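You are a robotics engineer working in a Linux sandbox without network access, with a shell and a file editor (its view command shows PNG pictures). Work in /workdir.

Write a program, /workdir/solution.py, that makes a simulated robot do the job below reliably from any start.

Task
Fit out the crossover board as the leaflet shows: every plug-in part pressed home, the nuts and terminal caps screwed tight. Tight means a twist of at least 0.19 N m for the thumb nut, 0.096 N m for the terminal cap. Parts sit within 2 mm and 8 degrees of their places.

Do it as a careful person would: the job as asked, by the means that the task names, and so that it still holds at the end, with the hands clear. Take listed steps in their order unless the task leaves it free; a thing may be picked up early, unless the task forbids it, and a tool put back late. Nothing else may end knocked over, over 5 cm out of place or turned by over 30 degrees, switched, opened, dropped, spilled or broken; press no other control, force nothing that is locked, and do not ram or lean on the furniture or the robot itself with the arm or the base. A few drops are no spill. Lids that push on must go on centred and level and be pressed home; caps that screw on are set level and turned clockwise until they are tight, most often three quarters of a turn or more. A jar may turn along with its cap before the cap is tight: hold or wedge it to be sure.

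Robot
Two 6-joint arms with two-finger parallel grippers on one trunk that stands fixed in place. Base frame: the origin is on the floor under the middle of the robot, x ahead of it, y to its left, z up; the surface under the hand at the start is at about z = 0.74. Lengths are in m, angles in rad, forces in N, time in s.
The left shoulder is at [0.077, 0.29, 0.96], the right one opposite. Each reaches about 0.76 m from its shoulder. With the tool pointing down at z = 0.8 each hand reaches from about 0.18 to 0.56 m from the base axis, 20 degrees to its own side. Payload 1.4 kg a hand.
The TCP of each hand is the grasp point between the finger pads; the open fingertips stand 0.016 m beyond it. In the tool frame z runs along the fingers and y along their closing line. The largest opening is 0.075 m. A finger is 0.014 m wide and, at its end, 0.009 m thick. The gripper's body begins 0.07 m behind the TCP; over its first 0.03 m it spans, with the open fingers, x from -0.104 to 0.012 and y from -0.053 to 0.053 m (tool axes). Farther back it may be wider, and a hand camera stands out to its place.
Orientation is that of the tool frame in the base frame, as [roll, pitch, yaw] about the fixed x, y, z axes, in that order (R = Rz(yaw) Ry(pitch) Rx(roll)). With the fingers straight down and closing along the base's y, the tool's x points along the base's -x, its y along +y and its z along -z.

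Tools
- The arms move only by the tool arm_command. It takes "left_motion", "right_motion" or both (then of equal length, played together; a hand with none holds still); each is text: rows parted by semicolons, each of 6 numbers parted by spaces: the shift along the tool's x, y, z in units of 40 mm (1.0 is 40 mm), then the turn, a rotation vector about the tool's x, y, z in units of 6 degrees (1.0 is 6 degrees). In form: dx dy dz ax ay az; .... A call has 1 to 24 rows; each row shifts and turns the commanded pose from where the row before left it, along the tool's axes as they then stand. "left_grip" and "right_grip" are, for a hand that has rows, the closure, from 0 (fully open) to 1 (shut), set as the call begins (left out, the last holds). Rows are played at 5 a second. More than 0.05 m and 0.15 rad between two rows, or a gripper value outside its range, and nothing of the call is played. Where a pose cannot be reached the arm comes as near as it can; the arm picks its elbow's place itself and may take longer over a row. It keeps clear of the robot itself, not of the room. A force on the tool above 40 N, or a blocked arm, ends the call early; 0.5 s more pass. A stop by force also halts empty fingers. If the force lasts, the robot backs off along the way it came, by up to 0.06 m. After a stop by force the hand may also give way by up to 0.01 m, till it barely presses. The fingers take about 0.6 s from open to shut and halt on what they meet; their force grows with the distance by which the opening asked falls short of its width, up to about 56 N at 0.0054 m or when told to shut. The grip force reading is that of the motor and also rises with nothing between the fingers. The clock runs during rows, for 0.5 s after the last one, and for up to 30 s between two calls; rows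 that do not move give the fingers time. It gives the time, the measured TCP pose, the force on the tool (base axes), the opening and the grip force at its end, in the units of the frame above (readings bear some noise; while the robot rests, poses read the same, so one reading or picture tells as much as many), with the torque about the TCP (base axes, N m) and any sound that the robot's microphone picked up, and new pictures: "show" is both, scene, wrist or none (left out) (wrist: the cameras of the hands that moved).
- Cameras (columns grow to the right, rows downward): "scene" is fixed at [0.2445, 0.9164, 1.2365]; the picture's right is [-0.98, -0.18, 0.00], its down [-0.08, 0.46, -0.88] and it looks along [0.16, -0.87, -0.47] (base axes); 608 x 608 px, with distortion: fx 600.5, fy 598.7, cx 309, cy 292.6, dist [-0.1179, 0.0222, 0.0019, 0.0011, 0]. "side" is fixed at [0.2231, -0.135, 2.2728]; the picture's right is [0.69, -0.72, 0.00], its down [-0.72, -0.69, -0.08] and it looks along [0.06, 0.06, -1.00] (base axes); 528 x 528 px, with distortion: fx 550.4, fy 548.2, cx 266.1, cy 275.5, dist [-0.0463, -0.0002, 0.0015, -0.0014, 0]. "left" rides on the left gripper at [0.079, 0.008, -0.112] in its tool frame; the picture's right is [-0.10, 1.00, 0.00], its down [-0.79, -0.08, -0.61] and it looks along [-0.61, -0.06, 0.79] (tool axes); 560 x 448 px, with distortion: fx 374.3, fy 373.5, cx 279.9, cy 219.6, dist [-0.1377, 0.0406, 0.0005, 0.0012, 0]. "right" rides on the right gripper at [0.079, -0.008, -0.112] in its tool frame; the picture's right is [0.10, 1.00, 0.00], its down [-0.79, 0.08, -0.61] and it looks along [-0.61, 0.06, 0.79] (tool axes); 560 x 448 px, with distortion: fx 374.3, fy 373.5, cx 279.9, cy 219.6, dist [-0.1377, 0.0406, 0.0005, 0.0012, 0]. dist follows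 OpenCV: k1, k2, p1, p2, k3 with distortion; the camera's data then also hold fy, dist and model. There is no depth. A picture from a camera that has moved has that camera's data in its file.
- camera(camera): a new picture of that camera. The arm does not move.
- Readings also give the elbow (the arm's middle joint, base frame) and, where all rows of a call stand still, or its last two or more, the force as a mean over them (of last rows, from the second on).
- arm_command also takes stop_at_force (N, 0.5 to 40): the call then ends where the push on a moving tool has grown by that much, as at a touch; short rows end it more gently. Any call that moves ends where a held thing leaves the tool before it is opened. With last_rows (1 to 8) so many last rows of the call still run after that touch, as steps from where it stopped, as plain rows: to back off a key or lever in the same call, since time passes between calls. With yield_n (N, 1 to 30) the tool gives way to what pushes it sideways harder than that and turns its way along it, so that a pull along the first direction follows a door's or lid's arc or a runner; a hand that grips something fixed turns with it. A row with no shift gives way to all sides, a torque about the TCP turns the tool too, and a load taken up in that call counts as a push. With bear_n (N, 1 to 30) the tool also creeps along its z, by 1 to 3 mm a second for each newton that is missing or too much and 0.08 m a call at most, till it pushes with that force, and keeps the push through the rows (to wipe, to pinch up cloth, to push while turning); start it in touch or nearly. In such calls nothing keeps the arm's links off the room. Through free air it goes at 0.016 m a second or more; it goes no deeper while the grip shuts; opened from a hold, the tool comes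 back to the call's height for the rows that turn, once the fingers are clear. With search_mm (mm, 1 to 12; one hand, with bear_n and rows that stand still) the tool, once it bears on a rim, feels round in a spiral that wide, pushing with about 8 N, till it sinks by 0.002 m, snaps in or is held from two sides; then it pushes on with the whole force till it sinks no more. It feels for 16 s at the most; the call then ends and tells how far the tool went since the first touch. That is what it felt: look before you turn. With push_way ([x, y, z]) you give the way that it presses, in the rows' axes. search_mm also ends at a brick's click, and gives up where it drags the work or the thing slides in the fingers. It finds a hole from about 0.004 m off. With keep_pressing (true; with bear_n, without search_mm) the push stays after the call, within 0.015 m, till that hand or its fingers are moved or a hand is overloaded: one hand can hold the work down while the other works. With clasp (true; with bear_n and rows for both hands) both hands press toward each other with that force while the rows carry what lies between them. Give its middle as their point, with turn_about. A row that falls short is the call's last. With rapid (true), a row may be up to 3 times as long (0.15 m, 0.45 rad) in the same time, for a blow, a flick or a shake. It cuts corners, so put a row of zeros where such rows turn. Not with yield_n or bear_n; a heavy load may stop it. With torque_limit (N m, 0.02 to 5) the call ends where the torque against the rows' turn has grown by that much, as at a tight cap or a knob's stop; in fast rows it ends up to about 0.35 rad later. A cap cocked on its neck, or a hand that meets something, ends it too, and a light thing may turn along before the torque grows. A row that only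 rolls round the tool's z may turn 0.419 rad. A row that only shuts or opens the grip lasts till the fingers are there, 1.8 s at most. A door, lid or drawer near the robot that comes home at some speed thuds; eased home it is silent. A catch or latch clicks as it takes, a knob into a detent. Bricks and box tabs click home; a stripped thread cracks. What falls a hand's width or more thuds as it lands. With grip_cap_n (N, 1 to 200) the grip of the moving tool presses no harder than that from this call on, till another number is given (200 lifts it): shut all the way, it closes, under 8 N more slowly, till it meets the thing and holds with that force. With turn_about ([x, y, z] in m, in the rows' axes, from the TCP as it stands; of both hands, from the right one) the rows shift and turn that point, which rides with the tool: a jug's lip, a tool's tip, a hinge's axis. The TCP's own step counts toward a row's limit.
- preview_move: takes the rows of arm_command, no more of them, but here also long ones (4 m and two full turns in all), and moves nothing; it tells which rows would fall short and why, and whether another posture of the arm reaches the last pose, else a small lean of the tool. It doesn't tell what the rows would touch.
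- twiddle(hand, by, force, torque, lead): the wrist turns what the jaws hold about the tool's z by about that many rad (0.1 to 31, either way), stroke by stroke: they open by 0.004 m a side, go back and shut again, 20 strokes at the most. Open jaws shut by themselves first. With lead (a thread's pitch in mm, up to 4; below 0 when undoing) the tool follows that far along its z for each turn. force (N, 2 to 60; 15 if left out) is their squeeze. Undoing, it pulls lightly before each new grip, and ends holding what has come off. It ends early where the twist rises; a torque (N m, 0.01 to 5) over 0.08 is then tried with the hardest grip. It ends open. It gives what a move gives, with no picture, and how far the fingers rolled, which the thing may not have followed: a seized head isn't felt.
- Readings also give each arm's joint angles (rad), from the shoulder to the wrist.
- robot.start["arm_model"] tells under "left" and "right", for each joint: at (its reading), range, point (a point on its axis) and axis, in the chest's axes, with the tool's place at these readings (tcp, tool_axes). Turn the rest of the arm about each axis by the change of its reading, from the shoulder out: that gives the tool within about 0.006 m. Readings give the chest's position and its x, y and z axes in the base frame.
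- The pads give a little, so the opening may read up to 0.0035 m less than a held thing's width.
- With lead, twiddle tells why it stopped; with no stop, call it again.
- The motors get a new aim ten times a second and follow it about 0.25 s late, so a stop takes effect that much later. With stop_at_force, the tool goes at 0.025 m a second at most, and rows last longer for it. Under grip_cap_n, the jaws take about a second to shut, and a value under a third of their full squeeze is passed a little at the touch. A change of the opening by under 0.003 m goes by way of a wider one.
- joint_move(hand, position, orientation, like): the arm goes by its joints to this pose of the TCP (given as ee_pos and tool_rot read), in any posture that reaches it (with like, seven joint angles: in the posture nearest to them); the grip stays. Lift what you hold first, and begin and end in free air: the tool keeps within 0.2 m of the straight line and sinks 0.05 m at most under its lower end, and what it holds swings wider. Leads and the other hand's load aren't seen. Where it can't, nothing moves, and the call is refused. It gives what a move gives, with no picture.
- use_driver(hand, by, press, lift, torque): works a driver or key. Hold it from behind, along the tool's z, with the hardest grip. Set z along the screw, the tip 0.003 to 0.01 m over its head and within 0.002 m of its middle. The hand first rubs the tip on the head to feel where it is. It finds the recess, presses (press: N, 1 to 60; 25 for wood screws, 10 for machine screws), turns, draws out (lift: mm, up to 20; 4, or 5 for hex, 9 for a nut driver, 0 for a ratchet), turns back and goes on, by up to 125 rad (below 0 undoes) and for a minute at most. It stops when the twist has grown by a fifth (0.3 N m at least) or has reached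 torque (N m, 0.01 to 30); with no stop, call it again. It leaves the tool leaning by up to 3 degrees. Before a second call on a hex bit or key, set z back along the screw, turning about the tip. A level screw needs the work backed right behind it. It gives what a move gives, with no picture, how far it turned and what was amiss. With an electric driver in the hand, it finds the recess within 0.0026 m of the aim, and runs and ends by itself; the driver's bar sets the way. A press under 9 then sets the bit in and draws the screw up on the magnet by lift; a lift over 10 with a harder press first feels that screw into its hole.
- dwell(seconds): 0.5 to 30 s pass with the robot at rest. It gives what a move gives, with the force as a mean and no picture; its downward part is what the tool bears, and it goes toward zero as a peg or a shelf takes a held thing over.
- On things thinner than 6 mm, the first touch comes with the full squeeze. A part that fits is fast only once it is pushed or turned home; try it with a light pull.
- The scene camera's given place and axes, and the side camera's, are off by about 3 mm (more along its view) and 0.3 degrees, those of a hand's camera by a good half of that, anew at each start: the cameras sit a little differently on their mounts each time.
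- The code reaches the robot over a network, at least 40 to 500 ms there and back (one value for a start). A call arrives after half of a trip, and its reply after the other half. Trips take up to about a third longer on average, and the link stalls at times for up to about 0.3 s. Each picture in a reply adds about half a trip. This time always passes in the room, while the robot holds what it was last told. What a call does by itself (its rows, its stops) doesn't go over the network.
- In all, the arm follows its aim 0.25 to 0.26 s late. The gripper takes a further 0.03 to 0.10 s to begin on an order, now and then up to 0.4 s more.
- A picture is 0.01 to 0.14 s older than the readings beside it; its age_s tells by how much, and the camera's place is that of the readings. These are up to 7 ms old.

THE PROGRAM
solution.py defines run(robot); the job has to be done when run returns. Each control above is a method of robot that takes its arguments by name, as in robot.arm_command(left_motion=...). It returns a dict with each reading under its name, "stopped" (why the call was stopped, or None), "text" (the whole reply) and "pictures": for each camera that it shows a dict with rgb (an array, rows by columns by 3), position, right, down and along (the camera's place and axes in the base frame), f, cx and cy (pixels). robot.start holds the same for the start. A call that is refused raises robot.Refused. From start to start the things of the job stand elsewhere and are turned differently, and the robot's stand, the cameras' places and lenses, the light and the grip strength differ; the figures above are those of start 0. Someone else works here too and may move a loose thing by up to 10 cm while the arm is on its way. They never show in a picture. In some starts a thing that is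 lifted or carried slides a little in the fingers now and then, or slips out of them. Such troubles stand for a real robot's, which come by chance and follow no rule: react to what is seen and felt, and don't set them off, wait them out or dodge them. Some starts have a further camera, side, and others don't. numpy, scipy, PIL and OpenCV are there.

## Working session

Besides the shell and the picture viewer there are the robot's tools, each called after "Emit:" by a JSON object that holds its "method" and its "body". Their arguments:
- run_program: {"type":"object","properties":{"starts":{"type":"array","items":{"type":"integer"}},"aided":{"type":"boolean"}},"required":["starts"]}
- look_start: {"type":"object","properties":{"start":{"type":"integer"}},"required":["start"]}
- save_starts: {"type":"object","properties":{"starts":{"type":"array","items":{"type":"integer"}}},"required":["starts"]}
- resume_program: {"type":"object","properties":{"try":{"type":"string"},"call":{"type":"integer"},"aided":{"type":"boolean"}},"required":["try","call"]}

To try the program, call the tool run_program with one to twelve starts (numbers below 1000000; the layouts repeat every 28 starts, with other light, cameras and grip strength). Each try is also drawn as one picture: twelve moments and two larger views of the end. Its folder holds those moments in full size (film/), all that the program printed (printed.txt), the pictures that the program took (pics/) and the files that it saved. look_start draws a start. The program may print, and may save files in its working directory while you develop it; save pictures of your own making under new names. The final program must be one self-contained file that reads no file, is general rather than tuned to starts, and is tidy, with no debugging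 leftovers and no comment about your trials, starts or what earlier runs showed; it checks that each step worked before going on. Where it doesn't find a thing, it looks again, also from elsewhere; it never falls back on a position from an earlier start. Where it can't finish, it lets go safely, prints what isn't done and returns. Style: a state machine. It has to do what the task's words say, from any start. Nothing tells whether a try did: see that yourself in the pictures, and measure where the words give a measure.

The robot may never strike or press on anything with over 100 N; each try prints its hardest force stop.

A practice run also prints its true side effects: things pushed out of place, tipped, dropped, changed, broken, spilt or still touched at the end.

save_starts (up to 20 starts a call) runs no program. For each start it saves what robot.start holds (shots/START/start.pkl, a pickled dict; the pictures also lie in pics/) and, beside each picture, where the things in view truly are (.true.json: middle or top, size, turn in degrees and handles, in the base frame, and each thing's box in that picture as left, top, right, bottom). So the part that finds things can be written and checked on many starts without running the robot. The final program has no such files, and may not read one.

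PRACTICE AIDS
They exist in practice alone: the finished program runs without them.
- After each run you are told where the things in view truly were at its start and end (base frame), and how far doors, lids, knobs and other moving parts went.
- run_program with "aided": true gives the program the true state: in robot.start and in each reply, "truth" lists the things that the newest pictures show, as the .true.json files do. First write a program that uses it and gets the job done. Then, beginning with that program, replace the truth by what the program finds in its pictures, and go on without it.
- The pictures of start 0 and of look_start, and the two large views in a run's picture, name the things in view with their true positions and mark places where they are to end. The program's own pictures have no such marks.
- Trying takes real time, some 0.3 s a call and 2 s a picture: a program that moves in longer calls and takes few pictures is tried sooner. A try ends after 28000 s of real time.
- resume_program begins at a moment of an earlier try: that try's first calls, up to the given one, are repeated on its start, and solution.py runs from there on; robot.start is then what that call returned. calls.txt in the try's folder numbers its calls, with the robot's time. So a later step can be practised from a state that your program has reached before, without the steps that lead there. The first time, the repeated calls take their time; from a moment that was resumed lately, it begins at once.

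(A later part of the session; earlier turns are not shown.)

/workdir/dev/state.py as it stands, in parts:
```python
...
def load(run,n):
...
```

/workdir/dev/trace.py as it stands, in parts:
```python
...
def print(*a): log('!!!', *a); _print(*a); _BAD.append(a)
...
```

```bash
cd /workdir && cat dev/ed.py && python - <<'E'
import sys;sys.path[:0]=['/workdir/dev','/workdir/src']
import pickle,numpy as np
np.set_printoptions(precision=1,suppress=True,linewidth=200)
rows=pickle.load(open('/tmp/t109.pkl','rb'))
for r in rows:
    run,n,name,wrong,own,up,o=r
    e=o[:,1]*(o[:,0]-0.53)
    lead=e[0]-e[1:].max()
    if wrong: lead=-lead
    print(run,n,name[:5],wrong,own,round(up,2),np.round(o[:,0],2),o[:,1],e,'lead %.1f'%lead, 'BAD'*int(lead<0))
E
```

```text
def sub(f,a,b,n=1):
    f='/workdir/'+(f if '/' in f else 'src/'+f)
    s=open(f).read(); assert s.count(a)==n,(f,a,s.count(a))
    open(f,'w').write(s.replace(a,b))
def between(f,a,b,new):
    f='/workdir/'+(f if '/' in f else 'src/'+f)
    s=open(f).read(); i=s.index(a); j=s.index(b,i+1) if b else len(s)
    open(f,'w').write(s[:i]+new+s[j:])
031_start1 136 thumb False False 0.43 [0.8 0.3 0.6] [26. 35. 34.] [ 8.3 -8.2  0.8] lead 7.5 
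031_start1 145 thumb False True 0.3 [0.8 0.3 0.6] [25. 31. 30.] [ 8.  -6.5  2.7] lead 5.3 
031_start1 149 thumb False True 0.3 [0.8 0.4 0.6] [25. 31. 30.] [ 7.1 -5.2  0.7] lead 6.3 
031_start1 149 thumb False False -0.22 [0.6 0.3 0.6] [30. 24. 24.] [ 2.9 -5.6  1. ] lead 1.9 
031_start1 153 thumb False True 0.29 [0.8 0.4 0.6] [25. 30. 30.] [ 7.7 -5.2  1.7] lead 6.0 
031_start1 153 thumb False False -0.27 [0.7 0.3 0.6] [32. 25. 25.] [ 4.9 -5.7  1.9] lead 3.0 
031_start1 158 thumb False True 0.3 [0.8 0.4 0.6] [25. 31. 30.] [ 6.9 -4.4  1.7] lead 5.2 
031_start1 158 thumb False False -0.04 [0.7 0.5 0.6] [14. 14. 14.] [ 1.9 -0.9  0.4] lead 1.5 
031_start1 163 thumb False True 0.29 [0.8 0.4 0.6] [25. 31. 30.] [ 7.6 -3.9  1. ] lead 6.6 
031_start1 163 thumb False False -0.05 [0.7 0.5 0.5] [15. 14. 15.] [ 2.7 -1.1 -1.1] lead 3.8 
031_start1 166 thumb False True 0.29 [0.8 0.4 0.6] [25. 31. 30.] [ 8.1 -4.9  1.4] lead 6.6 
031_start1 166 thumb False False -0.09 [0.7 0.5 0.6] [29. 24. 24.] [ 3.8 -1.2  1.7] lead 2.1 
031_start1 171 thumb False True 0.29 [0.8 0.3 0.5] [25. 31. 30.] [ 7.4 -5.6  0.2] lead 7.2 
031_start1 171 thumb False False -0.14 [0.7 0.4 0.7] [27. 22. 22.] [ 3.8 -1.9  2.7] lead 1.1 
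031_start10 101 thumb False False 0.92 [0.7 0.5 0.6] [23. 35. 35.] [ 4.3 -1.2  2.5] lead 1.8 
031_start10 109 thumb False True 0.82 [0.7 0.4 0.5] [19. 32. 31.] [ 2.4 -5.2 -1.1] lead 3.5 
031_start10 111 thumb False True 0.86 [0.6 0.4 0.6] [19. 33. 31.] [ 2.  -3.6  1.3] lead 0.6 
031_start10 155 thumb False False 0.91 [0.7 0.4 0.5] [23. 35. 35.] [ 3.4 -3.2 -0.6] lead 4.0 
031_start10 163 thumb False True 0.87 [0.7 0.4 0.6] [21. 33. 32.] [ 2.5 -3.5  2.3] lead 0.2 
031_start10 165 thumb False True 0.82 [0.7 0.4 0.5] [20. 33. 33.] [ 3.8 -4.8 -0.8] lead 4.6 
031_start10 215 thumb False False 0.85 [0.7 0.2 0.5] [23. 35. 35.] [ 4.8 -9.7 -2.9] lead 7.7 
031_start10 224 thumb False True 0.79 [0.8 0.4 0.5] [21. 33. 33.] [ 5.6 -3.2  0.4] lead 5.2 
031_start10 225 thumb False True 0.79 [0.8 0.4 0.5] [21. 33. 33.] [ 5.3 -5.7 -0.8] lead 6.1 
031_start10 274 red t None False 0.9 [0.7 0.7] [51. 34.] [8.8 6.7] lead 2.1 
031_start10 282 red t None True 0.92 [0.6 0.5] [44. 24.] [ 2.3 -0.3] lead 2.6 
031_start10 283 red t None True 0.93 [0.5 0.6] [44. 27.] [0.4 1.4] lead -1.1 BAD
031_start10 317 black None False 0.9 [0.7 0.7] [50. 32.] [10.6  4.8] lead 5.8 
031_start10 328 black None True 0.83 [0.5 0.4] [43. 23.] [-2.7 -2.1] lead -0.6 BAD
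031_start10 330 black None True 0.81 [0.5 0.5] [44. 23.] [-3.2 -0. ] lead -3.1 BAD
031_start10 345 black None True 0.79 [0.4 0.6] [37. 17.] [-4.5  0.9] lead -5.4 BAD
031_start10 345 black None False -0.24 [0.4 0.5] [29. 32.] [-2.7 -1.4] lead -1.3 BAD
031_start10 349 black None True 0.78 [0.4 0.4] [41. 27.] [-5.8 -2.6] lead -3.2 BAD
031_start10 364 black None True 0.79 [0.4 0.5] [43. 27.] [-5.6 -1.7] lead -3.8 BAD
031_start10 364 black None False -0.08 [0.6 0.6] [18. 17.] [1.1 0.4] lead 0.7 
031_start10 367 black None True 0.79 [0.4 0.5] [40. 23.] [-3.9 -1.6] lead -2.3 BAD
031_start10 381 black None True 0.77 [0.5 0.5] [40. 22.] [-1.7 -1.3] lead -0.3 BAD
031_start10 381 black None False -0.02 [0.5 0.6] [13. 15.] [0.2 0.5] lead -0.3 BAD
031_start10 383 black None True 0.82 [0.4 0.4] [40. 22.] [-4.8 -2.3] lead -2.4 BAD
031_start10 396 black None True 0.86 [0.5 0.6] [43. 23.] [-1.5  1.4] lead -2.9 BAD
031_start10 405 black None False -0.07 [0.6 0.6] [20. 21.] [0.5 2.3] lead -1.8 BAD
031_start10 414 black None True 0.06 [0.6 0.6] [16. 18.] [1.3 1. ] lead 0.3 
031_start10 416 black None True 0.06 [0.5 0.7] [16. 17.] [-0.6  2.9] lead -3.5 BAD
031_start10 416 black None False 0.81 [0.6 0.6] [46. 27.] [1.2 3. ] lead -1.8 BAD
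031_start10 427 black None True 0.72 [0.5 0.7] [42. 26.] [0.4 4.6] lead -4.3 BAD
031_start10 429 black None True 0.72 [0.4 0.6] [43. 24.] [-4.9  2.7] lead -7.7 BAD
031_start10 443 black None True 0.74 [0.5 0.6] [42. 27.] [-0.4  2.5] lead -2.9 BAD
031_start10 443 black None False 0.03 [0.5 0.7] [19. 21.] [0.  2.6] lead -2.6 BAD
031_start10 445 black None True 0.72 [0.5 0.6] [43. 27.] [-1.8  1.6] lead -3.4 BAD
031_start10 460 black None True 0.71 [0.5 0.6] [32. 14.] [-0.1  1.5] lead -1.6 BAD
031_start10 460 black None False -0.07 [0.6 0.6] [22. 22.] [2.2 1.8] lead 0.4 
031_start10 463 black None True 0.72 [0.5 0.7] [42. 27.] [-3.1  4. ] lead -7.1 BAD
031_start10 477 black None True 0.74 [0.5 0.6] [43. 28.] [0.1 1.7] lead -1.6 BAD
031_start10 477 black None False -0.08 [0.6 0.5] [19. 21.] [ 0.7 -1.8] lead 2.4 
031_start10 480 black None True 0.73 [0.5 0.6] [43. 28.] [-3.3  3.1] lead -6.4 BAD
031_start10 493 black None True 0.73 [0.5 0.6] [43. 29.] [-1.3  3.1] lead -4.4 BAD
031_start10 501 black None False 0.91 [0.6 0.7] [50. 32.] [4.1 5.5] lead -1.5 BAD
031_start10 509 black None True 0.85 [0.6 0.7] [45. 28.] [1.4 4.5] lead -3.0 BAD
031_start10 510 black None True 0.85 [0.6 0.6] [46. 27.] [2.7 1.8] lead 0.9 
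031_start10 524 black None True 0.86 [0.6 0.7] [46. 28.] [1.2 4.3] lead -3.2 BAD
031_start10 524 black None False -0.13 [0.5 0.6] [32. 34.] [0.1 1.2] lead -1.1 BAD
031_start10 526 black None True 0.85 [0.6 0.6] [44. 26.] [5.  2.6] lead 2.4 
031_start10 540 black None True 0.87 [0.5 0.6] [45. 28.] [-1.6  1. ] lead -2.6 BAD
031_start10 540 black None False 0.0 [0.6 0.5] [15. 19.] [1.2 0.3] lead 0.9 
031_start10 542 black None True 0.85 [0.6 0.6] [44. 27.] [2.7 2.7] lead 0.0 
031_start10 556 black None True 0.85 [0.5 0.6] [44. 28.] [-3.1  2.8] lead -5.9 BAD
031_start10 556 black None False -0.06 [0.5 0.6] [22. 21.] [0.1 0.8] lead -0.6 BAD
031_start10 558 black None True 0.85 [0.6 0.6] [45. 28.] [2.8 3. ] lead -0.2 BAD
031_start10 572 black None True 0.86 [0.5 0.7] [44. 28.] [-0.3  3.3] lead -3.5 BAD
031_start10 1087 black None False 0.87 [0.6 0.7] [52. 34.] [3.1 6.7] lead -3.6 BAD
031_start10 1096 black None True 0.8 [0.6 0.7] [43. 23.] [1.  3.2] lead -2.2 BAD
031_start10 1097 black None True 0.81 [0.5 0.6] [42. 23.] [-3.4  1.1] lead -4.5 BAD
031_start10 1111 black None True 0.81 [0.5 0.7] [43. 24.] [-2.8  3.7] lead -6.5 BAD
031_start10 1111 black None False -0.17 [0.6 0.5] [28. 32.] [1.5 0.2] lead 1.3 
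031_start10 1113 black None True 0.8 [0.5 0.6] [42. 23.] [-1.1  2. ] lead -3.1 BAD
031_start10 1129 black None True 0.81 [0.6 0.7] [43. 24.] [0.9 3.4] lead -2.5 BAD
031_start10 1129 black None False -0.14 [0.5 0.6] [28. 32.] [-0.3  1.8] lead -2.1 BAD
031_start10 1131 black None True 0.8 [0.5 0.6] [42. 24.] [-1.3  1.5] lead -2.8 BAD
031_start10 1145 black None True 0.81 [0.5 0.7] [43. 23.] [-0.8  3.2] lead -4.0 BAD
031_start10 1145 black None False 0.01 [0.5 0.6] [19. 19.] [-0.4  0.4] lead -0.8 BAD
031_start10 1147 black None True 0.8 [0.5 0.6] [42. 24.] [-0.7  1.6] lead -2.3 BAD
031_start10 1161 black None True 0.8 [0.6 0.6] [43. 23.] [1.4 2.6] lead -1.2 BAD
031_start10 1171 black None False 0.86 [0.6 0.8] [50. 32.] [1.4 7.2] lead -5.8 BAD
031_start10 1184 black None False 0.07 [0.5 0.5] [21. 20.] [-1.2 -0.5] lead -0.6 BAD
031_start10 1193 black None True 0.19 [0.5 0.6] [31. 29.] [0.3 0.5] lead -0.2 BAD
031_start10 1195 black None True 0.18 [0.5 0.6] [32. 29.] [-1.1  3.2] lead -4.4 BAD
031_start10 1195 black None False 0.8 [0.5 0.6] [45. 27.] [-1.5  2.9] lead -4.5 BAD
031_start10 1201 black None True 0.73 [0.5 0.6] [41. 25.] [-2.   2.9] lead -4.9 BAD
031_start10 1204 black None True 0.72 [0.5 0.6] [43. 26.] [-2.3  2.5] lead -4.8 BAD
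031_start10 1219 black None True 0.73 [0.5 0.6] [42. 27.] [-3.2  1.3] lead -4.5 BAD
031_start10 1219 black None False 0.03 [0.6 0.6] [19. 20.] [1.3 1.3] lead 0.0 
031_start10 1222 black None True 0.73 [0.5 0.6] [43. 25.] [-2.4  2.4] lead -4.8 BAD
031_start10 1236 black None True 0.71 [0.5 0.7] [41. 25.] [-0.3  3.4] lead -3.6 BAD
031_start10 1236 black None False 0.04 [0.6 0.6] [20. 21.] [0.4 0.8] lead -0.4 BAD
031_start10 1238 black None True 0.72 [0.5 0.7] [43. 26.] [-2.8  3.8] lead -6.6 BAD
031_start10 1251 black None True 0.71 [0.5 0.7] [43. 25.] [-3.2  3.1] lead -6.2 BAD
031_start10 1260 black None False 0.81 [0.6 0.8] [48. 32.] [4.  7.4] lead -3.4 BAD
031_start10 1269 black None True 0.73 [0.5 0.7] [41. 26.] [-0.6  5.2] lead -5.7 BAD
031_start10 1270 black None True 0.73 [0.5 0.6] [42. 26.] [-1.6  2.7] lead -4.3 BAD
031_start10 1284 black None True 0.74 [0.5 0.7] [44. 26.] [-2.9  3.2] lead -6.1 BAD
031_start10 1284 black None False -0.04 [0.6 0.7] [17. 19.] [1.3 2.4] lead -1.1 BAD
031_start10 1286 black None True 0.73 [0.5 0.7] [42. 26.] [-1.5  3.3] lead -4.8 BAD
031_start10 1300 black None True 0.74 [0.5 0.6] [42. 26.] [-2.2  1.9] lead -4.0 BAD
031_start10 1300 black None False -0.03 [0.5 0.7] [16. 19.] [-0.2  2.3] lead -2.5 BAD
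031_start10 1302 black None True 0.74 [0.5 0.7] [42. 26.] [0.3 3.8] lead -3.4 BAD
031_start10 1316 black None True 0.76 [0.5 0.6] [42. 26.] [-1.2  2.8] lead -4.0 BAD
031_start10 1316 black None False -0.01 [0.6 0.6] [22. 22.] [0.6 1.6] lead -1.0 BAD
031_start10 1318 black None True 0.73 [0.5 0.7] [41. 26.] [-0.2  3.7] lead -4.0 BAD
031_start10 1331 black None True 0.74 [0.5 0.7] [43. 26.] [-2.3  3.7] lead -6.0 BAD
031_start10 1347 black None False 0.91 [0.6 0.7] [50. 32.] [2.5 6.5] lead -4.1 BAD
031_start10 1358 black None True 0.84 [0.5 0.6] [45. 25.] [-0.3  1.6] lead -1.9 BAD
031_start10 1359 black None True 0.84 [0.5 0.7] [44. 25.] [0.5 2.9] lead -2.4 BAD
031_start10 1375 black None True 0.85 [0.5 0.6] [44. 23.] [-1.9  2.5] lead -4.4 BAD
031_start10 1375 black None False 0.03 [0.6 0.7] [19. 19.] [0.7 2.6] lead -1.9 BAD
031_start10 1380 black None True 0.84 [0.6 0.6] [44. 24.] [0.7 1.7] lead -1.1 BAD
031_start10 1394 black None True 0.84 [0.5 0.6] [43. 25.] [-2.4  2.4] lead -4.8 BAD
031_start10 1394 black None False -0.07 [0.5 0.7] [18. 18.] [-1.3  2.8] lead -4.2 BAD
031_start10 1396 black None True 0.84 [0.5 0.6] [44. 25.] [-0.2  2.7] lead -2.9 BAD
031_start10 1410 black None True 0.83 [0.6 0.7] [42. 24.] [1.2 2.9] lead -1.7 BAD
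031_start10 1410 black None False -0.14 [0.6 0.5] [26. 30.] [ 0.5 -0.8] lead 1.2 
031_start10 1412 black None True 0.84 [0.5 0.6] [42. 25.] [-1.1  1.9] lead -3.0 BAD
031_start10 1426 black None True 0.84 [0.6 0.7] [42. 24.] [1.1 4.8] lead -3.8 BAD
031_start10 1435 black None False 0.94 [0.5 0.7] [50. 34.] [-1.4  4.5] lead -5.9 BAD
031_start10 1447 black None True 0.89 [0.6 0.6] [46. 27.] [1.3 2.7] lead -1.4 BAD
031_start10 1450 black None True 0.89 [0.6 0.7] [45. 27.] [1.5 3.3] lead -1.8 BAD
031_start10 1465 black None True 0.89 [0.6 0.5] [45. 27.] [ 1.5 -0.2] lead 1.7 
031_start10 1465 black None False -0.11 [0.4 0.5] [26. 29.] [-2.8 -0.4] lead -2.3 BAD
031_start10 1468 black None True 0.89 [0.6 0.7] [45. 27.] [1.  3.5] lead -2.4 BAD
031_start10 1482 black None True 0.89 [0.6 0.7] [45. 28.] [2.2 3.4] lead -1.2 BAD
031_start10 1482 black None False -0.02 [0.7 0.7] [22. 22.] [2.8 2.9] lead -0.1 BAD
031_start10 1484 black None True 0.89 [0.5 0.7] [44. 27.] [-0.3  3.2] lead -3.5 BAD
031_start10 1498 black None True 0.89 [0.6 0.5] [44. 27.] [1.4 0.4] lead 1.1 
031_start10 1498 black None False 0.01 [0.5 0.7] [20. 20.] [0.3 3.5] lead -3.2 BAD
031_start10 1500 black None True 0.89 [0.5 0.6] [45. 27.] [0.5 3. ] lead -2.5 BAD
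031_start10 1514 black None True 0.89 [0.5 0.6] [44. 27.] [-2.9  1.6] lead -4.4 BAD
031_start10 1524 black None False 0.86 [0.6 0.7] [50. 32.] [2.  4.6] lead -2.6 BAD
031_start10 1533 black None True 0.81 [0.5 0.7] [45. 26.] [-0.7  3.1] lead -3.8 BAD
031_start10 1534 black None True 0.81 [0.5 0.6] [44. 28.] [0.3 1.9] lead -1.6 BAD
031_start10 1548 black None True 0.81 [0.5 0.6] [45. 27.] [-2.9  2.3] lead -5.2 BAD
031_start10 1548 black None False -0.15 [0.6 0.7] [24. 27.] [0.7 3.3] lead -2.6 BAD
031_start10 1550 black None True 0.8 [0.5 0.6] [44. 26.] [-1.6  1.1] lead -2.7 BAD
031_start10 1565 black None True 0.8 [0.6 0.7] [44. 27.] [2.  3.8] lead -1.8 BAD
031_start10 1565 black None False 0.01 [0.5 0.7] [19. 19.] [0.1 2.8] lead -2.7 BAD
031_start10 1568 black None True 0.8 [0.5 0.6] [44. 27.] [-1.6  1.8] lead -3.3 BAD
031_start10 1582 black None True 0.81 [0.5 0.6] [44. 26.] [-0.8  2.5] lead -3.2 BAD
031_start10 1582 black None False -0.05 [0.6 0.7] [18. 18.] [1.1 2.6] lead -1.5 BAD
031_start10 1584 black None True 0.81 [0.6 0.6] [44. 27.] [1.2 2.5] lead -1.3 BAD
031_start10 1598 black None True 0.8 [0.6 0.7] [44. 26.] [0.9 4.1] lead -3.2 BAD
031_start11 111 thumb False False 0.56 [0.8 0.3 0.6] [24. 36. 36.] [ 7.1 -9.1  1. ] lead 6.1 
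031_start11 118 thumb False True 0.49 [0.8 0.4 0.5] [20. 34. 33.] [ 5.4 -5.5  0.1] lead 5.3 
031_start11 119 thumb False True 0.46 [0.8 0.3 0.6] [22. 33. 33.] [ 6.6 -7.2  2.8] lead 3.8 
031_start11 163 thumb False False 0.44 [0.8 0.4 0.6] [24. 35. 32.] [ 6.4 -5.3  2.5] lead 3.9 
031_start11 174 thumb False True 0.37 [0.8 0.4 0.6] [23. 34. 33.] [ 5.8 -5.6  2.4] lead 3.3 
031_start11 175 thumb False True 0.34 [0.8 0.3 0.5] [23. 32. 30.] [ 7.1 -6.9 -0.2] lead 7.4 
031_start11 183 thumb False False 0.71 [0.7 0.3 0.5] [24. 36. 36.] [ 5.  -9.7 -1.5] lead 6.5 
031_start11 193 thumb False True 0.61 [0.8 0.2 0.6] [21. 34. 33.] [  4.8 -11.2   0.7] lead 4.0 
031_start11 194 thumb False True 0.62 [0.8 0.2 0.6] [21. 34. 33.] [  5.4 -10.9   3. ] lead 2.4 
031_start11 243 thumb False False 0.92 [0.7 0.4 0.5] [23. 35. 35.] [ 4.4 -5.7 -2.3] lead 6.6 
031_start11 253 thumb False True 0.83 [0.8 0.4 0.5] [21. 33. 33.] [ 5.4 -4.9 -0.9] lead 6.3 
031_start11 271 thumb True False -0.72 [0.7 0.6 0.8] [24. 36. 36.] [4.  2.2 7.8] lead 3.8 
031_start11 278 thumb True True -0.6 [0.5 0.4 0.7] [21. 33. 33.] [ 0.1 -4.5  4.2] lead 4.1 
031_start11 279 thumb True True -0.59 [0.6 0.4 0.7] [21. 33. 33.] [ 2.2 -3.8  4.3] lead 2.1 
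031_start11 387 red t None False 0.91 [0.8 0.8] [50. 32.] [15.5  7.1] lead 8.4 
031_start11 393 red t None True 0.85 [0.9 0.6] [44. 24.] [14.5  2. ] lead 12.5 
031_start11 394 red t None True 0.85 [0.9 0.6] [43. 27.] [14.3  2.3] lead 12.0 
031_start11 427 black None False 0.87 [0.8 0.7] [52. 34.] [16.3  4.8] lead 11.6 
031_start11 435 black None True 0.81 [0.8 0.6] [46. 27.] [14.3  2.7] lead 11.7 
031_start11 436 black None True 0.8 [0.8 0.6] [46. 24.] [13.7  2.4] lead 11.3 
031_start4 99 thumb False False 0.57 [0.8 0.2 0.6] [24. 36. 36.] [  5.3 -10.4   0.7] lead 4.7 
031_start4 106 thumb False True 0.5 [0.7 0.2 0.5] [21. 34. 34.] [ 4.3 -9.9 -1.3] lead 5.6 
031_start4 108 thumb False True 0.46 [0.8 0.3 0.5] [22. 34. 33.] [ 6.8 -6.2  0.2] lead 6.6 
031_start4 165 thumb False False 0.81 [0.8 0.2 0.4] [23. 35. 35.] [  5.7 -11.8  -3.8] lead 9.5 
031_start4 175 thumb False True 0.75 [0.8 0.3 0.5] [21. 34. 33.] [ 4.6 -7.9  0. ] lead 4.6 
031_start4 177 thumb False True 0.72 [0.8 0.3 0.6] [21. 34. 34.] [ 4.9 -7.1  1.8] lead 3.1 
031_start6 298 thumb False False 0.81 [0.8 0.3 0.4] [23. 35. 35.] [ 5.8 -7.9 -3.6] lead 9.4 
031_start6 306 thumb False True 0.71 [0.8 0.4 0.6] [21. 34. 33.] [ 5.7 -3.8  2.4] lead 3.3 
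031_start6 308 thumb False True 0.7 [0.8 0.4 0.6] [21. 33. 33.] [ 5.8 -5.1  1.6] lead 4.3 
031_start6 361 thumb False False 0.9 [0.7 0.5 0.5] [23. 35. 36.] [ 3.8 -1.8 -0.6] lead 4.4 
031_start6 370 thumb False True 0.83 [0.8 0.4 0.6] [19. 31. 31.] [ 4.4 -3.3  1.4] lead 3.0 
031_start6 371 thumb False True 0.82 [0.7 0.4 0.6] [19. 31. 31.] [ 4.1 -2.7  0.6] lead 3.5 
031_start6 422 red t None False 0.9 [0. 0.] [50. 32.] [-24.5 -16.2] lead -8.3 BAD
031_start6 435 red t None False 0.91 [0.8 0.7] [50. 32.] [12.4  6.4] lead 6.0 
031_start6 440 red t None True 0.85 [0.8 0.6] [42. 24.] [11.6  2.6] lead 9.0 
031_start6 442 red t None True 0.85 [0.8 0.6] [42. 22.] [11.9  1.1] lead 10.7 
031_start6 476 black None False 0.9 [0.8 0.7] [50. 32.] [13.7  6.3] lead 7.4 
031_start6 483 black None True 0.85 [0.8 0.5] [44. 26.] [12.7 -0.1] lead 12.8 
031_start6 485 black None True 0.85 [0.8 0.5] [44. 26.] [13.2  0. ] lead 13.2 
031_start7 144 thumb False False 0.44 [0.7 0.3 0.4] [ 7.  9. 18.] [ 1.2 -1.9 -2. ] lead 3.1 
031_start7 155 thumb False True 0.3 [0.8 0.4 0.6] [24. 30. 31.] [ 5.7 -4.6  1.3] lead 4.4 
031_start7 158 thumb False True 0.29 [0.8 0.3 0.5] [24. 31. 31.] [ 6.1 -7.2 -0.4] lead 6.5 
031_start7 158 thumb False False -0.1 [0.7 0.4 0.6] [28. 23. 23.] [ 4.4 -2.8  1.9] lead 2.6 
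031_start7 163 thumb False True 0.33 [0.8 0.3 0.5] [23. 32. 31.] [ 5.8 -6.2 -0.5] lead 6.3 
031_start7 163 thumb False False -0.09 [0.6 0.5 0.6] [27. 21. 19.] [ 2.7 -1.2  0.5] lead 2.2 
031_start7 168 thumb False True 0.32 [0.8 0.3 0.6] [24. 32. 31.] [ 6.3 -6.8  2. ] lead 4.4 
031_start7 168 thumb False False -0.08 [0.6 0.5 0.5] [26. 14. 22.] [ 2.1 -0.2 -0.6] lead 2.3 
031_start7 172 thumb False True 0.33 [0.8 0.4 0.5] [22. 32. 31.] [ 6.3 -5.6  0.4] lead 5.9 
031_start7 172 thumb False False 0.02 [0.8 0.5 0.5] [14. 14. 14.] [ 3.1  0.1 -0.2] lead 3.0 
031_start7 178 thumb False True 0.32 [0.8 0.4 0.6] [24. 33. 31.] [ 7.  -3.2  2.1] lead 4.8 
031_start7 178 thumb False False -0.17 [0.5 0.3 0.4] [27. 22. 22.] [-0.2 -5.4 -3.4] lead 3.2 
032_start1 133 thumb False False 0.9 [0.8 0.5 0.5] [23. 35. 35.] [ 5.1 -0.1 -0.1] lead 5.2 
032_start1 142 thumb False True 0.82 [0.7 0.4 0.5] [20. 33. 32.] [ 3.3 -3.5 -0.5] lead 3.8 
032_start1 145 thumb False True 0.82 [0.8 0.5 0.5] [21. 33. 33.] [ 4.8 -2.2  0.3] lead 4.5 
032_start1 155 thumb False False 0.86 [0.8 0.5 0.5] [23. 35. 36.] [ 5.5 -2.6 -2.9] lead 8.1 
032_start1 161 thumb False True 0.78 [0.8 0.5 0.6] [22. 34. 33.] [ 5.7 -0.8  1.9] lead 3.8 
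032_start1 162 thumb False True 0.75 [0.8 0.5 0.5] [21. 33. 33.] [ 4.7 -1.5 -0.2] lead 4.9 
032_start1 210 thumb False False 0.57 [0.8 0.4 0.5] [24. 36. 36.] [ 6.5 -6.3 -0.6] lead 7.1 
032_start1 218 thumb False True 0.45 [0.8 0.3 0.6] [20. 34. 32.] [ 5.5 -9.   2.7] lead 2.8 
032_start1 220 thumb False True 0.49 [0.7 0.4 0.5] [19. 34. 33.] [ 2.9 -5.3 -0.4] lead 3.3 
032_start1 273 thumb False False 0.71 [0.8 0.3 0.5] [23. 35. 35.] [ 5.5 -9.5 -1. ] lead 6.6 
032_start1 280 thumb False True 0.6 [0.8 0.2 0.6] [21. 34. 33.] [ 5.8 -9.7  1.1] lead 4.7 
032_start1 281 thumb False True 0.6 [0.8 0.3 0.6] [21. 34. 33.] [ 6.1 -6.8  2.2] lead 3.9 
032_start1 336 red t None False 0.81 [0.8 0.7] [48. 32.] [14.4  4.7] lead 9.7 
032_start1 347 red t None True 0.72 [0.8 0.6] [41. 26.] [12.   1.4] lead 10.6 
032_start1 350 red t None True 0.73 [0.8 0.6] [41. 26.] [10.   1.8] lead 8.2 
032_start1 350 red t None False 0.02 [0.8 0.5] [16. 18.] [ 3.7 -0.8] lead 4.5 
032_start1 352 red t None True 0.72 [0.8 0.6] [41. 26.] [10.2  0.6] lead 9.6 
032_start1 387 black None False 0.57 [0.8 0.6] [33. 17.] [8.7 1.9] lead 6.8 
032_start1 398 black None True 0.45 [0.8 0.5] [35. 25.] [ 8.3 -0.9] lead 9.1 
032_start1 400 black None True 0.46 [0.7 0.5] [37. 25.] [ 7.1 -0.3] lead 7.5 
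032_start10 162 thumb False False 0.91 [0.7 0.3 0.6] [23. 35. 35.] [ 3.8 -8.8  2.2] lead 1.5 
032_start10 172 thumb False True 0.83 [0.7 0.5 0.5] [20. 33. 33.] [ 2.9 -2.3 -0.5] lead 3.4 
032_start10 175 thumb False True 0.82 [0.8 0.3 0.5] [21. 33. 33.] [ 5.2 -6.  -0.9] lead 6.0 
032_start10 233 thumb False False 0.92 [0.7 0.5 0.5] [23. 35. 35.] [ 3.8 -0.6 -2.1] lead 4.4 
032_start10 241 thumb False True 0.81 [0.7 0.4 0.6] [21. 34. 33.] [ 3.2 -5.3  1.1] lead 2.1 
032_start10 244 thumb False True 0.81 [0.7 0.4 0.5] [21. 33. 33.] [ 3.4 -4.   0.4] lead 3.0 
032_start10 300 thumb False False 0.81 [0.8 0.2 0.4] [24. 36. 36.] [  6.2 -11.2  -3.4] lead 9.6 
032_start10 311 thumb False True 0.74 [0.8 0.3 0.6] [22. 34. 33.] [ 5.2 -7.9  0.5] lead 4.7 
032_start10 313 thumb False True 0.72 [0.8 0.5 0.6] [21. 34. 33.] [ 5.1 -1.3  1.9] lead 3.2 
032_start10 361 red t None False 0.86 [0.8 0.8] [52. 34.] [11.3  8. ] lead 3.3 
032_start10 367 red t None True 0.8 [0.7 0.6] [44. 26.] [8.9 2.3] lead 6.6 
032_start10 370 red t None True 0.79 [0.8 0.7] [44. 25.] [12.1  2.9] lead 9.2 
032_start10 370 red t None False -0.09 [0.6 0.5] [19. 19.] [ 0.9 -0.8] lead 1.6 
032_start10 373 red t None True 0.79 [0.7 0.7] [46. 24.] [7.7 2.8] lead 4.9 
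032_start10 373 red t None False -0.11 [0.7 0.5] [26. 28.] [4.4 0. ] lead 4.3 
032_start10 375 red t None True 0.8 [0.8 0.6] [44. 26.] [12.1  1.6] lead 10.5 
032_start10 410 black None False 0.9 [0.8 0.7] [50. 32.] [12.  6.] lead 6.0 
032_start10 421 black None True 0.85 [0.8 0.6] [44. 26.] [11.9  0.5] lead 11.3 
032_start10 424 black None True 0.85 [0.8 0.5] [44. 24.] [12.6 -0.2] lead 12.9 
032_start10 424 black None False -0.15 [0.6 0.5] [28. 27.] [ 2.2 -0.7] lead 2.9 
032_start10 427 black None True 0.84 [0.8 0.5] [44. 24.] [11.6 -1. ] lead 12.6 
032_start12 131 thumb False False 0.59 [0.8 0.3 0.6] [24. 36. 36.] [ 6.6 -9.4  1.1] lead 5.5 
032_start12 139 thumb False True 0.46 [0.8 0.3 0.5] [23. 34. 33.] [ 6.  -7.7 -1.5] lead 7.5 
032_start12 141 thumb False True 0.46 [0.9 0.3 0.6] [23. 34. 33.] [ 7.5 -8.9  2.5] lead 4.9 
032_start12 144 thumb False True 0.45 [0.8 0.4 0.5] [24. 34. 34.] [ 7.3 -5.3 -0.8] lead 8.1 
032_start12 144 thumb False False 0.04 [0.8 0.5 0.7] [14. 14. 13.] [ 3.9 -0.3  1.7] lead 2.2 
032_start12 144 thumb False True 0.41 [0.8 0.3 0.5] [24. 34. 34.] [ 5.7 -7.5 -1. ] lead 6.7 
032_start12 146 thumb False True 0.41 [0.9 0.4 0.6] [24. 34. 34.] [ 8.2 -5.3  0.7] lead 7.5 
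032_start12 194 thumb False False 0.81 [0.8 0.4 0.4] [24. 36. 36.] [ 5.7 -4.9 -4. ] lead 9.7 
032_start12 204 thumb False True 0.74 [0.8 0.4 0.6] [21. 34. 33.] [ 5.1 -5.   2.1] lead 3.1 
032_start12 206 thumb False True 0.72 [0.8 0.4 0.6] [21. 34. 33.] [ 4.8 -4.4  0.7] lead 4.2 
032_start12 251 thumb False False 0.87 [0.7 0.5 0.5] [24. 36. 36.] [ 4.9 -0.7 -1.1] lead 5.6 
032_start12 259 thumb False True 0.78 [0.7 0.4 0.6] [24. 35. 34.] [ 5.1 -3.6  0.5] lead 4.6 
032_start12 261 thumb False True 0.77 [0.8 0.5 0.6] [22. 36. 34.] [ 5.  -2.8  1.6] lead 3.4 
032_start12 304 red t None False 0.86 [0.8 0.7] [52. 34.] [13.5  5.6] lead 7.8 
032_start12 313 red t None True 0.8 [0.8 0.7] [43. 23.] [12.6  3.7] lead 8.9 
032_start12 316 red t None True 0.8 [0.8 0.6] [42. 24.] [12.8  1.1] lead 11.7 
032_start12 316 red t None False -0.16 [0.7 0.5] [26. 31.] [5.5 0.4] lead 5.1 
032_start12 318 red t None True 0.79 [0.8 0.6] [42. 24.] [10.9  0.8] lead 10.1 
032_start12 351 black None False 0.9 [0.8 0.7] [50. 33.] [12.7  6.4] lead 6.3 
032_start12 362 black None True 0.85 [0.8 0.6] [42. 22.] [11.8  1.1] lead 10.6 
032_start12 364 black None True 0.84 [0.9 0.6] [42. 26.] [13.7  1.6] lead 12.1 
032_start15 112 thumb False False 0.46 [0.7 0.4 0.5] [23. 34. 34.] [ 4.5 -5.7 -1.3] lead 5.8 
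032_start15 120 thumb False True 0.29 [0.8 0.4 0.5] [22. 31. 31.] [ 6.  -5.2  0.4] lead 5.6 
032_start15 137 thumb False False 0.58 [0.8 0.3 0.6] [23. 35. 35.] [ 7.5 -7.2  1.4] lead 6.1 
032_start15 146 thumb False True 0.46 [0.8 0.3 0.7] [22. 34. 33.] [ 5.8 -7.   3.8] lead 2.0 
032_start15 148 thumb False True 0.46 [0.8 0.3 0.6] [22. 34. 33.] [ 6.1 -7.7  0.7] lead 5.4 
032_start15 198 thumb False False 0.58 [0.8 0.3 0.6] [23. 35. 35.] [ 6.7 -9.5  0.8] lead 5.9 
032_start15 204 thumb False True 0.5 [0.8 0.3 0.5] [21. 33. 33.] [ 4.9 -7.5 -0. ] lead 4.9 
032_start15 207 thumb False True 0.48 [0.8 0.3 0.6] [23. 33. 34.] [ 5.5 -5.9  1.5] lead 4.0 
032_start15 256 thumb True False -0.81 [0.6 0.5 0.7] [20. 30. 34.] [ 2.1 -1.2  6.3] lead 4.1 
032_start15 263 thumb True True -0.76 [0.7 0.5 0.7] [21. 33. 33.] [ 4.2 -1.3  5.7] lead 1.5 
032_start15 266 thumb True True -0.76 [0.7 0.5 0.7] [21. 34. 33.] [ 4.1 -2.5  5.9] lead 1.8 
032_start15 266 thumb True False 0.04 [0.6 0.6 0.3] [9. 9. 6.] [ 0.9  0.6 -1.1] lead -0.2 BAD
032_start15 269 thumb True True -0.75 [0.6 0.6 0.7] [21. 34. 33.] [2.2 1.3 4.1] lead 2.0 
032_start15 269 thumb True False 0.04 [0.6 0.5 0.7] [13. 12. 12.] [ 1.2 -0.7  2. ] lead 0.9 
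032_start15 272 thumb True True -0.76 [0.7 0.5 0.7] [21. 33. 33.] [ 2.8 -0.4  5.8] lead 3.0 
032_start15 305 thumb False False -0.92 [0.8 0.7 0.7] [35. 23. 18.] [8.  3.3 2.5] lead 4.7 
032_start15 315 thumb False True -0.86 [0.7 0.6 0.7] [33. 21. 21.] [4.4 1.4 2.7] lead 1.7 
032_start15 319 thumb False True -0.81 [0.7 0.5 0.7] [33. 21. 21.] [ 5.6 -1.3  4.5] lead 1.1 
032_start15 319 thumb False False -0.39 [0.7 0.5 0.6] [29. 23. 23.] [ 5.8 -1.2  0.6] lead 5.2 
032_start15 328 thumb False True 0.7 [0.8 0.5 0.6] [21. 34. 33.] [ 4.8 -1.2  1.3] lead 3.5 
032_start15 380 red t None False 0.87 [0.8 0.7] [50. 32.] [12.5  6.1] lead 6.4 
032_start15 389 red t None True 0.8 [0.8 0.6] [46. 28.] [14.1  3. ] lead 11.0 
032_start15 392 red t None True 0.8 [0.8 0.6] [46. 28.] [12.4  1.8] lead 10.6 
032_start15 392 red t None False -0.07 [0.6 0.6] [20. 20.] [1.9 1.3] lead 0.5 
032_start15 395 red t None True 0.8 [0.8 0.6] [47. 28.] [14.1  2.6] lead 11.5 
032_start15 395 red t None False -0.12 [0.6 0.6] [30. 32.] [1.8 1.3] lead 0.5 
032_start15 397 red t None True 0.79 [0.8 0.6] [47. 28.] [12.7  1.7] lead 10.9 
032_start15 397 red t None False -0.17 [0.6 0.6] [23. 26.] [2.1 1.8] lead 0.3 
032_start15 400 red t None True 0.79 [0.8 0.6] [45. 28.] [12.8  1.5] lead 11.3 
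032_start15 434 black None False 0.91 [0.8 0.7] [50. 32.] [16.   6.8] lead 9.3 
032_start15 446 black None True 0.85 [0.8 0.6] [43. 28.] [12.7  2. ] lead 10.7 
032_start15 449 black None True 0.85 [0.8 0.6] [43. 22.] [12.7  0.6] lead 12.1 
032_start15 449 black None False -0.05 [0.8 0.5] [14. 18.] [ 3.2 -0.5] lead 3.7 
032_start15 452 black None True 0.85 [0.8 0.5] [43. 22.] [12.2  0.2] lead 12.0 
032_start4 115 thumb False False 0.58 [0.8 0.3 0.5] [24. 36. 36.] [ 6.1 -9.9 -0.1] lead 6.2 
032_start4 123 thumb False True 0.45 [0.8 0.3 0.5] [23. 33. 33.] [ 6.8 -8.7 -0.7] lead 7.5 
032_start4 125 thumb False True 0.45 [0.8 0.3 0.6] [23. 35. 33.] [ 7.1 -9.4  1.4] lead 5.8 
032_start4 192 thumb False False 0.71 [0.8 0.3 0.5] [23. 35. 35.] [ 5.7 -9.5 -2.3] lead 8.0 
032_start4 201 thumb False True 0.64 [0.8 0.2 0.6] [21. 34. 33.] [  5.3 -11.1   1. ] lead 4.3 
032_start4 204 thumb False True 0.6 [0.8 0.3 0.6] [21. 34. 34.] [ 5.6 -8.5  2.8] lead 2.8 
032_start4 329 thumb False False 0.87 [0.8 0.4 0.4] [23. 35. 35.] [ 5.3 -4.1 -4. ] lead 9.3 
032_start4 336 thumb False True 0.8 [0.8 0.5 0.5] [21. 34. 33.] [ 5.2 -1.9 -0.4] lead 5.6 
032_start4 338 thumb False True 0.77 [0.8 0.4 0.5] [21. 33. 33.] [ 4.8 -3.5 -1.3] lead 6.1 
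032_start4 401 red t None False 0.7 [0.8 0.7] [48. 32.] [11.5  5.2] lead 6.2 
032_start4 413 red t None True 0.61 [0.7 0.6] [38. 24.] [8.  1.8] lead 6.3 
032_start4 417 red t None True 0.6 [0.8 0.5] [34. 21.] [8.9 0. ] lead 8.9 
032_start4 417 red t None False -0.03 [0.7 0.6] [20. 21.] [2.7 2.2] lead 0.5 
032_start4 422 red t None True 0.61 [0.7 0.6] [38. 23.] [7.9 0.9] lead 7.0 
032_start4 422 red t None False -0.03 [0.7 0.6] [19. 21.] [3.8 1.9] lead 2.0 
032_start4 424 red t None True 0.6 [0.8 0.6] [38. 25.] [9.9 2.4] lead 7.6 
032_start4 464 black None False 0.9 [0.8 0.7] [50. 32.] [13.3  5.2] lead 8.1 
032_start4 476 black None True 0.83 [0.8 0.6] [44. 27.] [11.1  1.4] lead 9.7 
032_start4 480 black None True 0.84 [0.8 0.6] [44. 26.] [11.   1.8] lead 9.2 
032_start4 480 black None False 0.1 [0.7 0.6] [20. 26.] [2.7 0.5] lead 2.2 
032_start4 483 black None True 0.83 [0.8 0.6] [44. 26.] [11.6  1.5] lead 10.1 
032_start7 150 thumb False False 0.91 [0.8 0.4 0.4] [23. 35. 35.] [ 6.  -3.  -3.3] lead 9.0 
032_start7 159 thumb False True 0.82 [0.7 0.4 0.5] [21. 32. 32.] [ 3.5 -4.1 -1.6] lead 5.0 
032_start7 162 thumb False True 0.82 [0.8 0.5 0.5] [20. 33. 31.] [ 4.4 -0.8 -1. ] lead 5.3 
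032_start7 171 thumb False False 0.7 [0.8 0.2 0.5] [24. 36. 36.] [  6.4 -12.3  -0.1] lead 6.6 
032_start7 178 thumb False True 0.6 [0.8 0.3 0.5] [21. 34. 33.] [ 5.3 -6.7  0.1] lead 5.2 
032_start7 180 thumb False True 0.6 [0.8 0.2 0.6] [21. 34. 33.] [  5.1 -11.    0.8] lead 4.3 
032_start7 242 thumb False False 0.44 [0.8 0.3 0.4] [10. 13. 20.] [ 2.5 -2.5 -1.7] lead 4.3 
032_start7 250 thumb False True 0.31 [0.8 0.3 0.6] [23. 32. 32.] [ 6.  -7.1  1.8] lead 4.2 
032_start7 252 thumb False True 0.31 [0.8 0.3 0.6] [23. 32. 32.] [ 5.4 -8.3  2.8] lead 2.7 
032_start7 260 thumb False False 0.58 [0.8 0.2 0.6] [24. 36. 36.] [  6.5 -12.2   0.7] lead 5.7 
032_start7 269 thumb False True 0.47 [0.7 0.3 0.5] [22. 34. 33.] [ 3.9 -8.3 -1.4] lead 5.2 
032_start7 271 thumb False True 0.47 [0.8 0.3 0.6] [22. 34. 32.] [ 6.2 -7.6  0.6] lead 5.6 
032_start7 336 thumb False False 0.58 [0.7 0.2 0.6] [24. 36. 36.] [  5.1 -11.5   0.9] lead 4.2 
032_start7 342 thumb False True 0.48 [0.7 0.4 0.5] [22. 34. 33.] [ 4.5 -5.4  0.4] lead 4.1 
032_start7 343 thumb False True 0.45 [0.8 0.3 0.5] [25. 34. 35.] [ 7.2 -7.4 -0.2] lead 7.5 
032_start7 422 red t None False 0.58 [0.8 0.7] [46. 34.] [10.8  5.1] lead 5.7 
032_start7 433 red t None True 0.46 [0.7 0.5] [37. 27.] [ 7.4 -2.3] lead 9.7 
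032_start7 436 red t None True 0.5 [0.8 0.6] [37. 26.] [8.3 0.9] lead 7.4 
032_start7 436 red t None False -0.05 [0.8 0.4] [20. 22.] [ 4.3 -2.7] lead 7.0 
032_start7 438 red t None True 0.47 [0.7 0.4] [37. 28.] [ 7.4 -2.8] lead 10.2 
032_start7 477 black None False 0.7 [0.8 0.7] [48. 32.] [10.5  4.3] lead 6.3 
032_start7 491 black None True 0.61 [0.7 0.6] [40. 22.] [6.4 1.8] lead 4.7 
032_start7 494 black None True 0.63 [0.7 0.6] [38. 24.] [8.1 0.4] lead 7.7 
032_start7 494 black None False -0.0 [0.7 0.6] [19. 21.] [3.2 1.2] lead 2.1 
032_start7 496 black None True 0.61 [0.7 0.6] [40. 22.] [7.5 2.2] lead 5.4 
```

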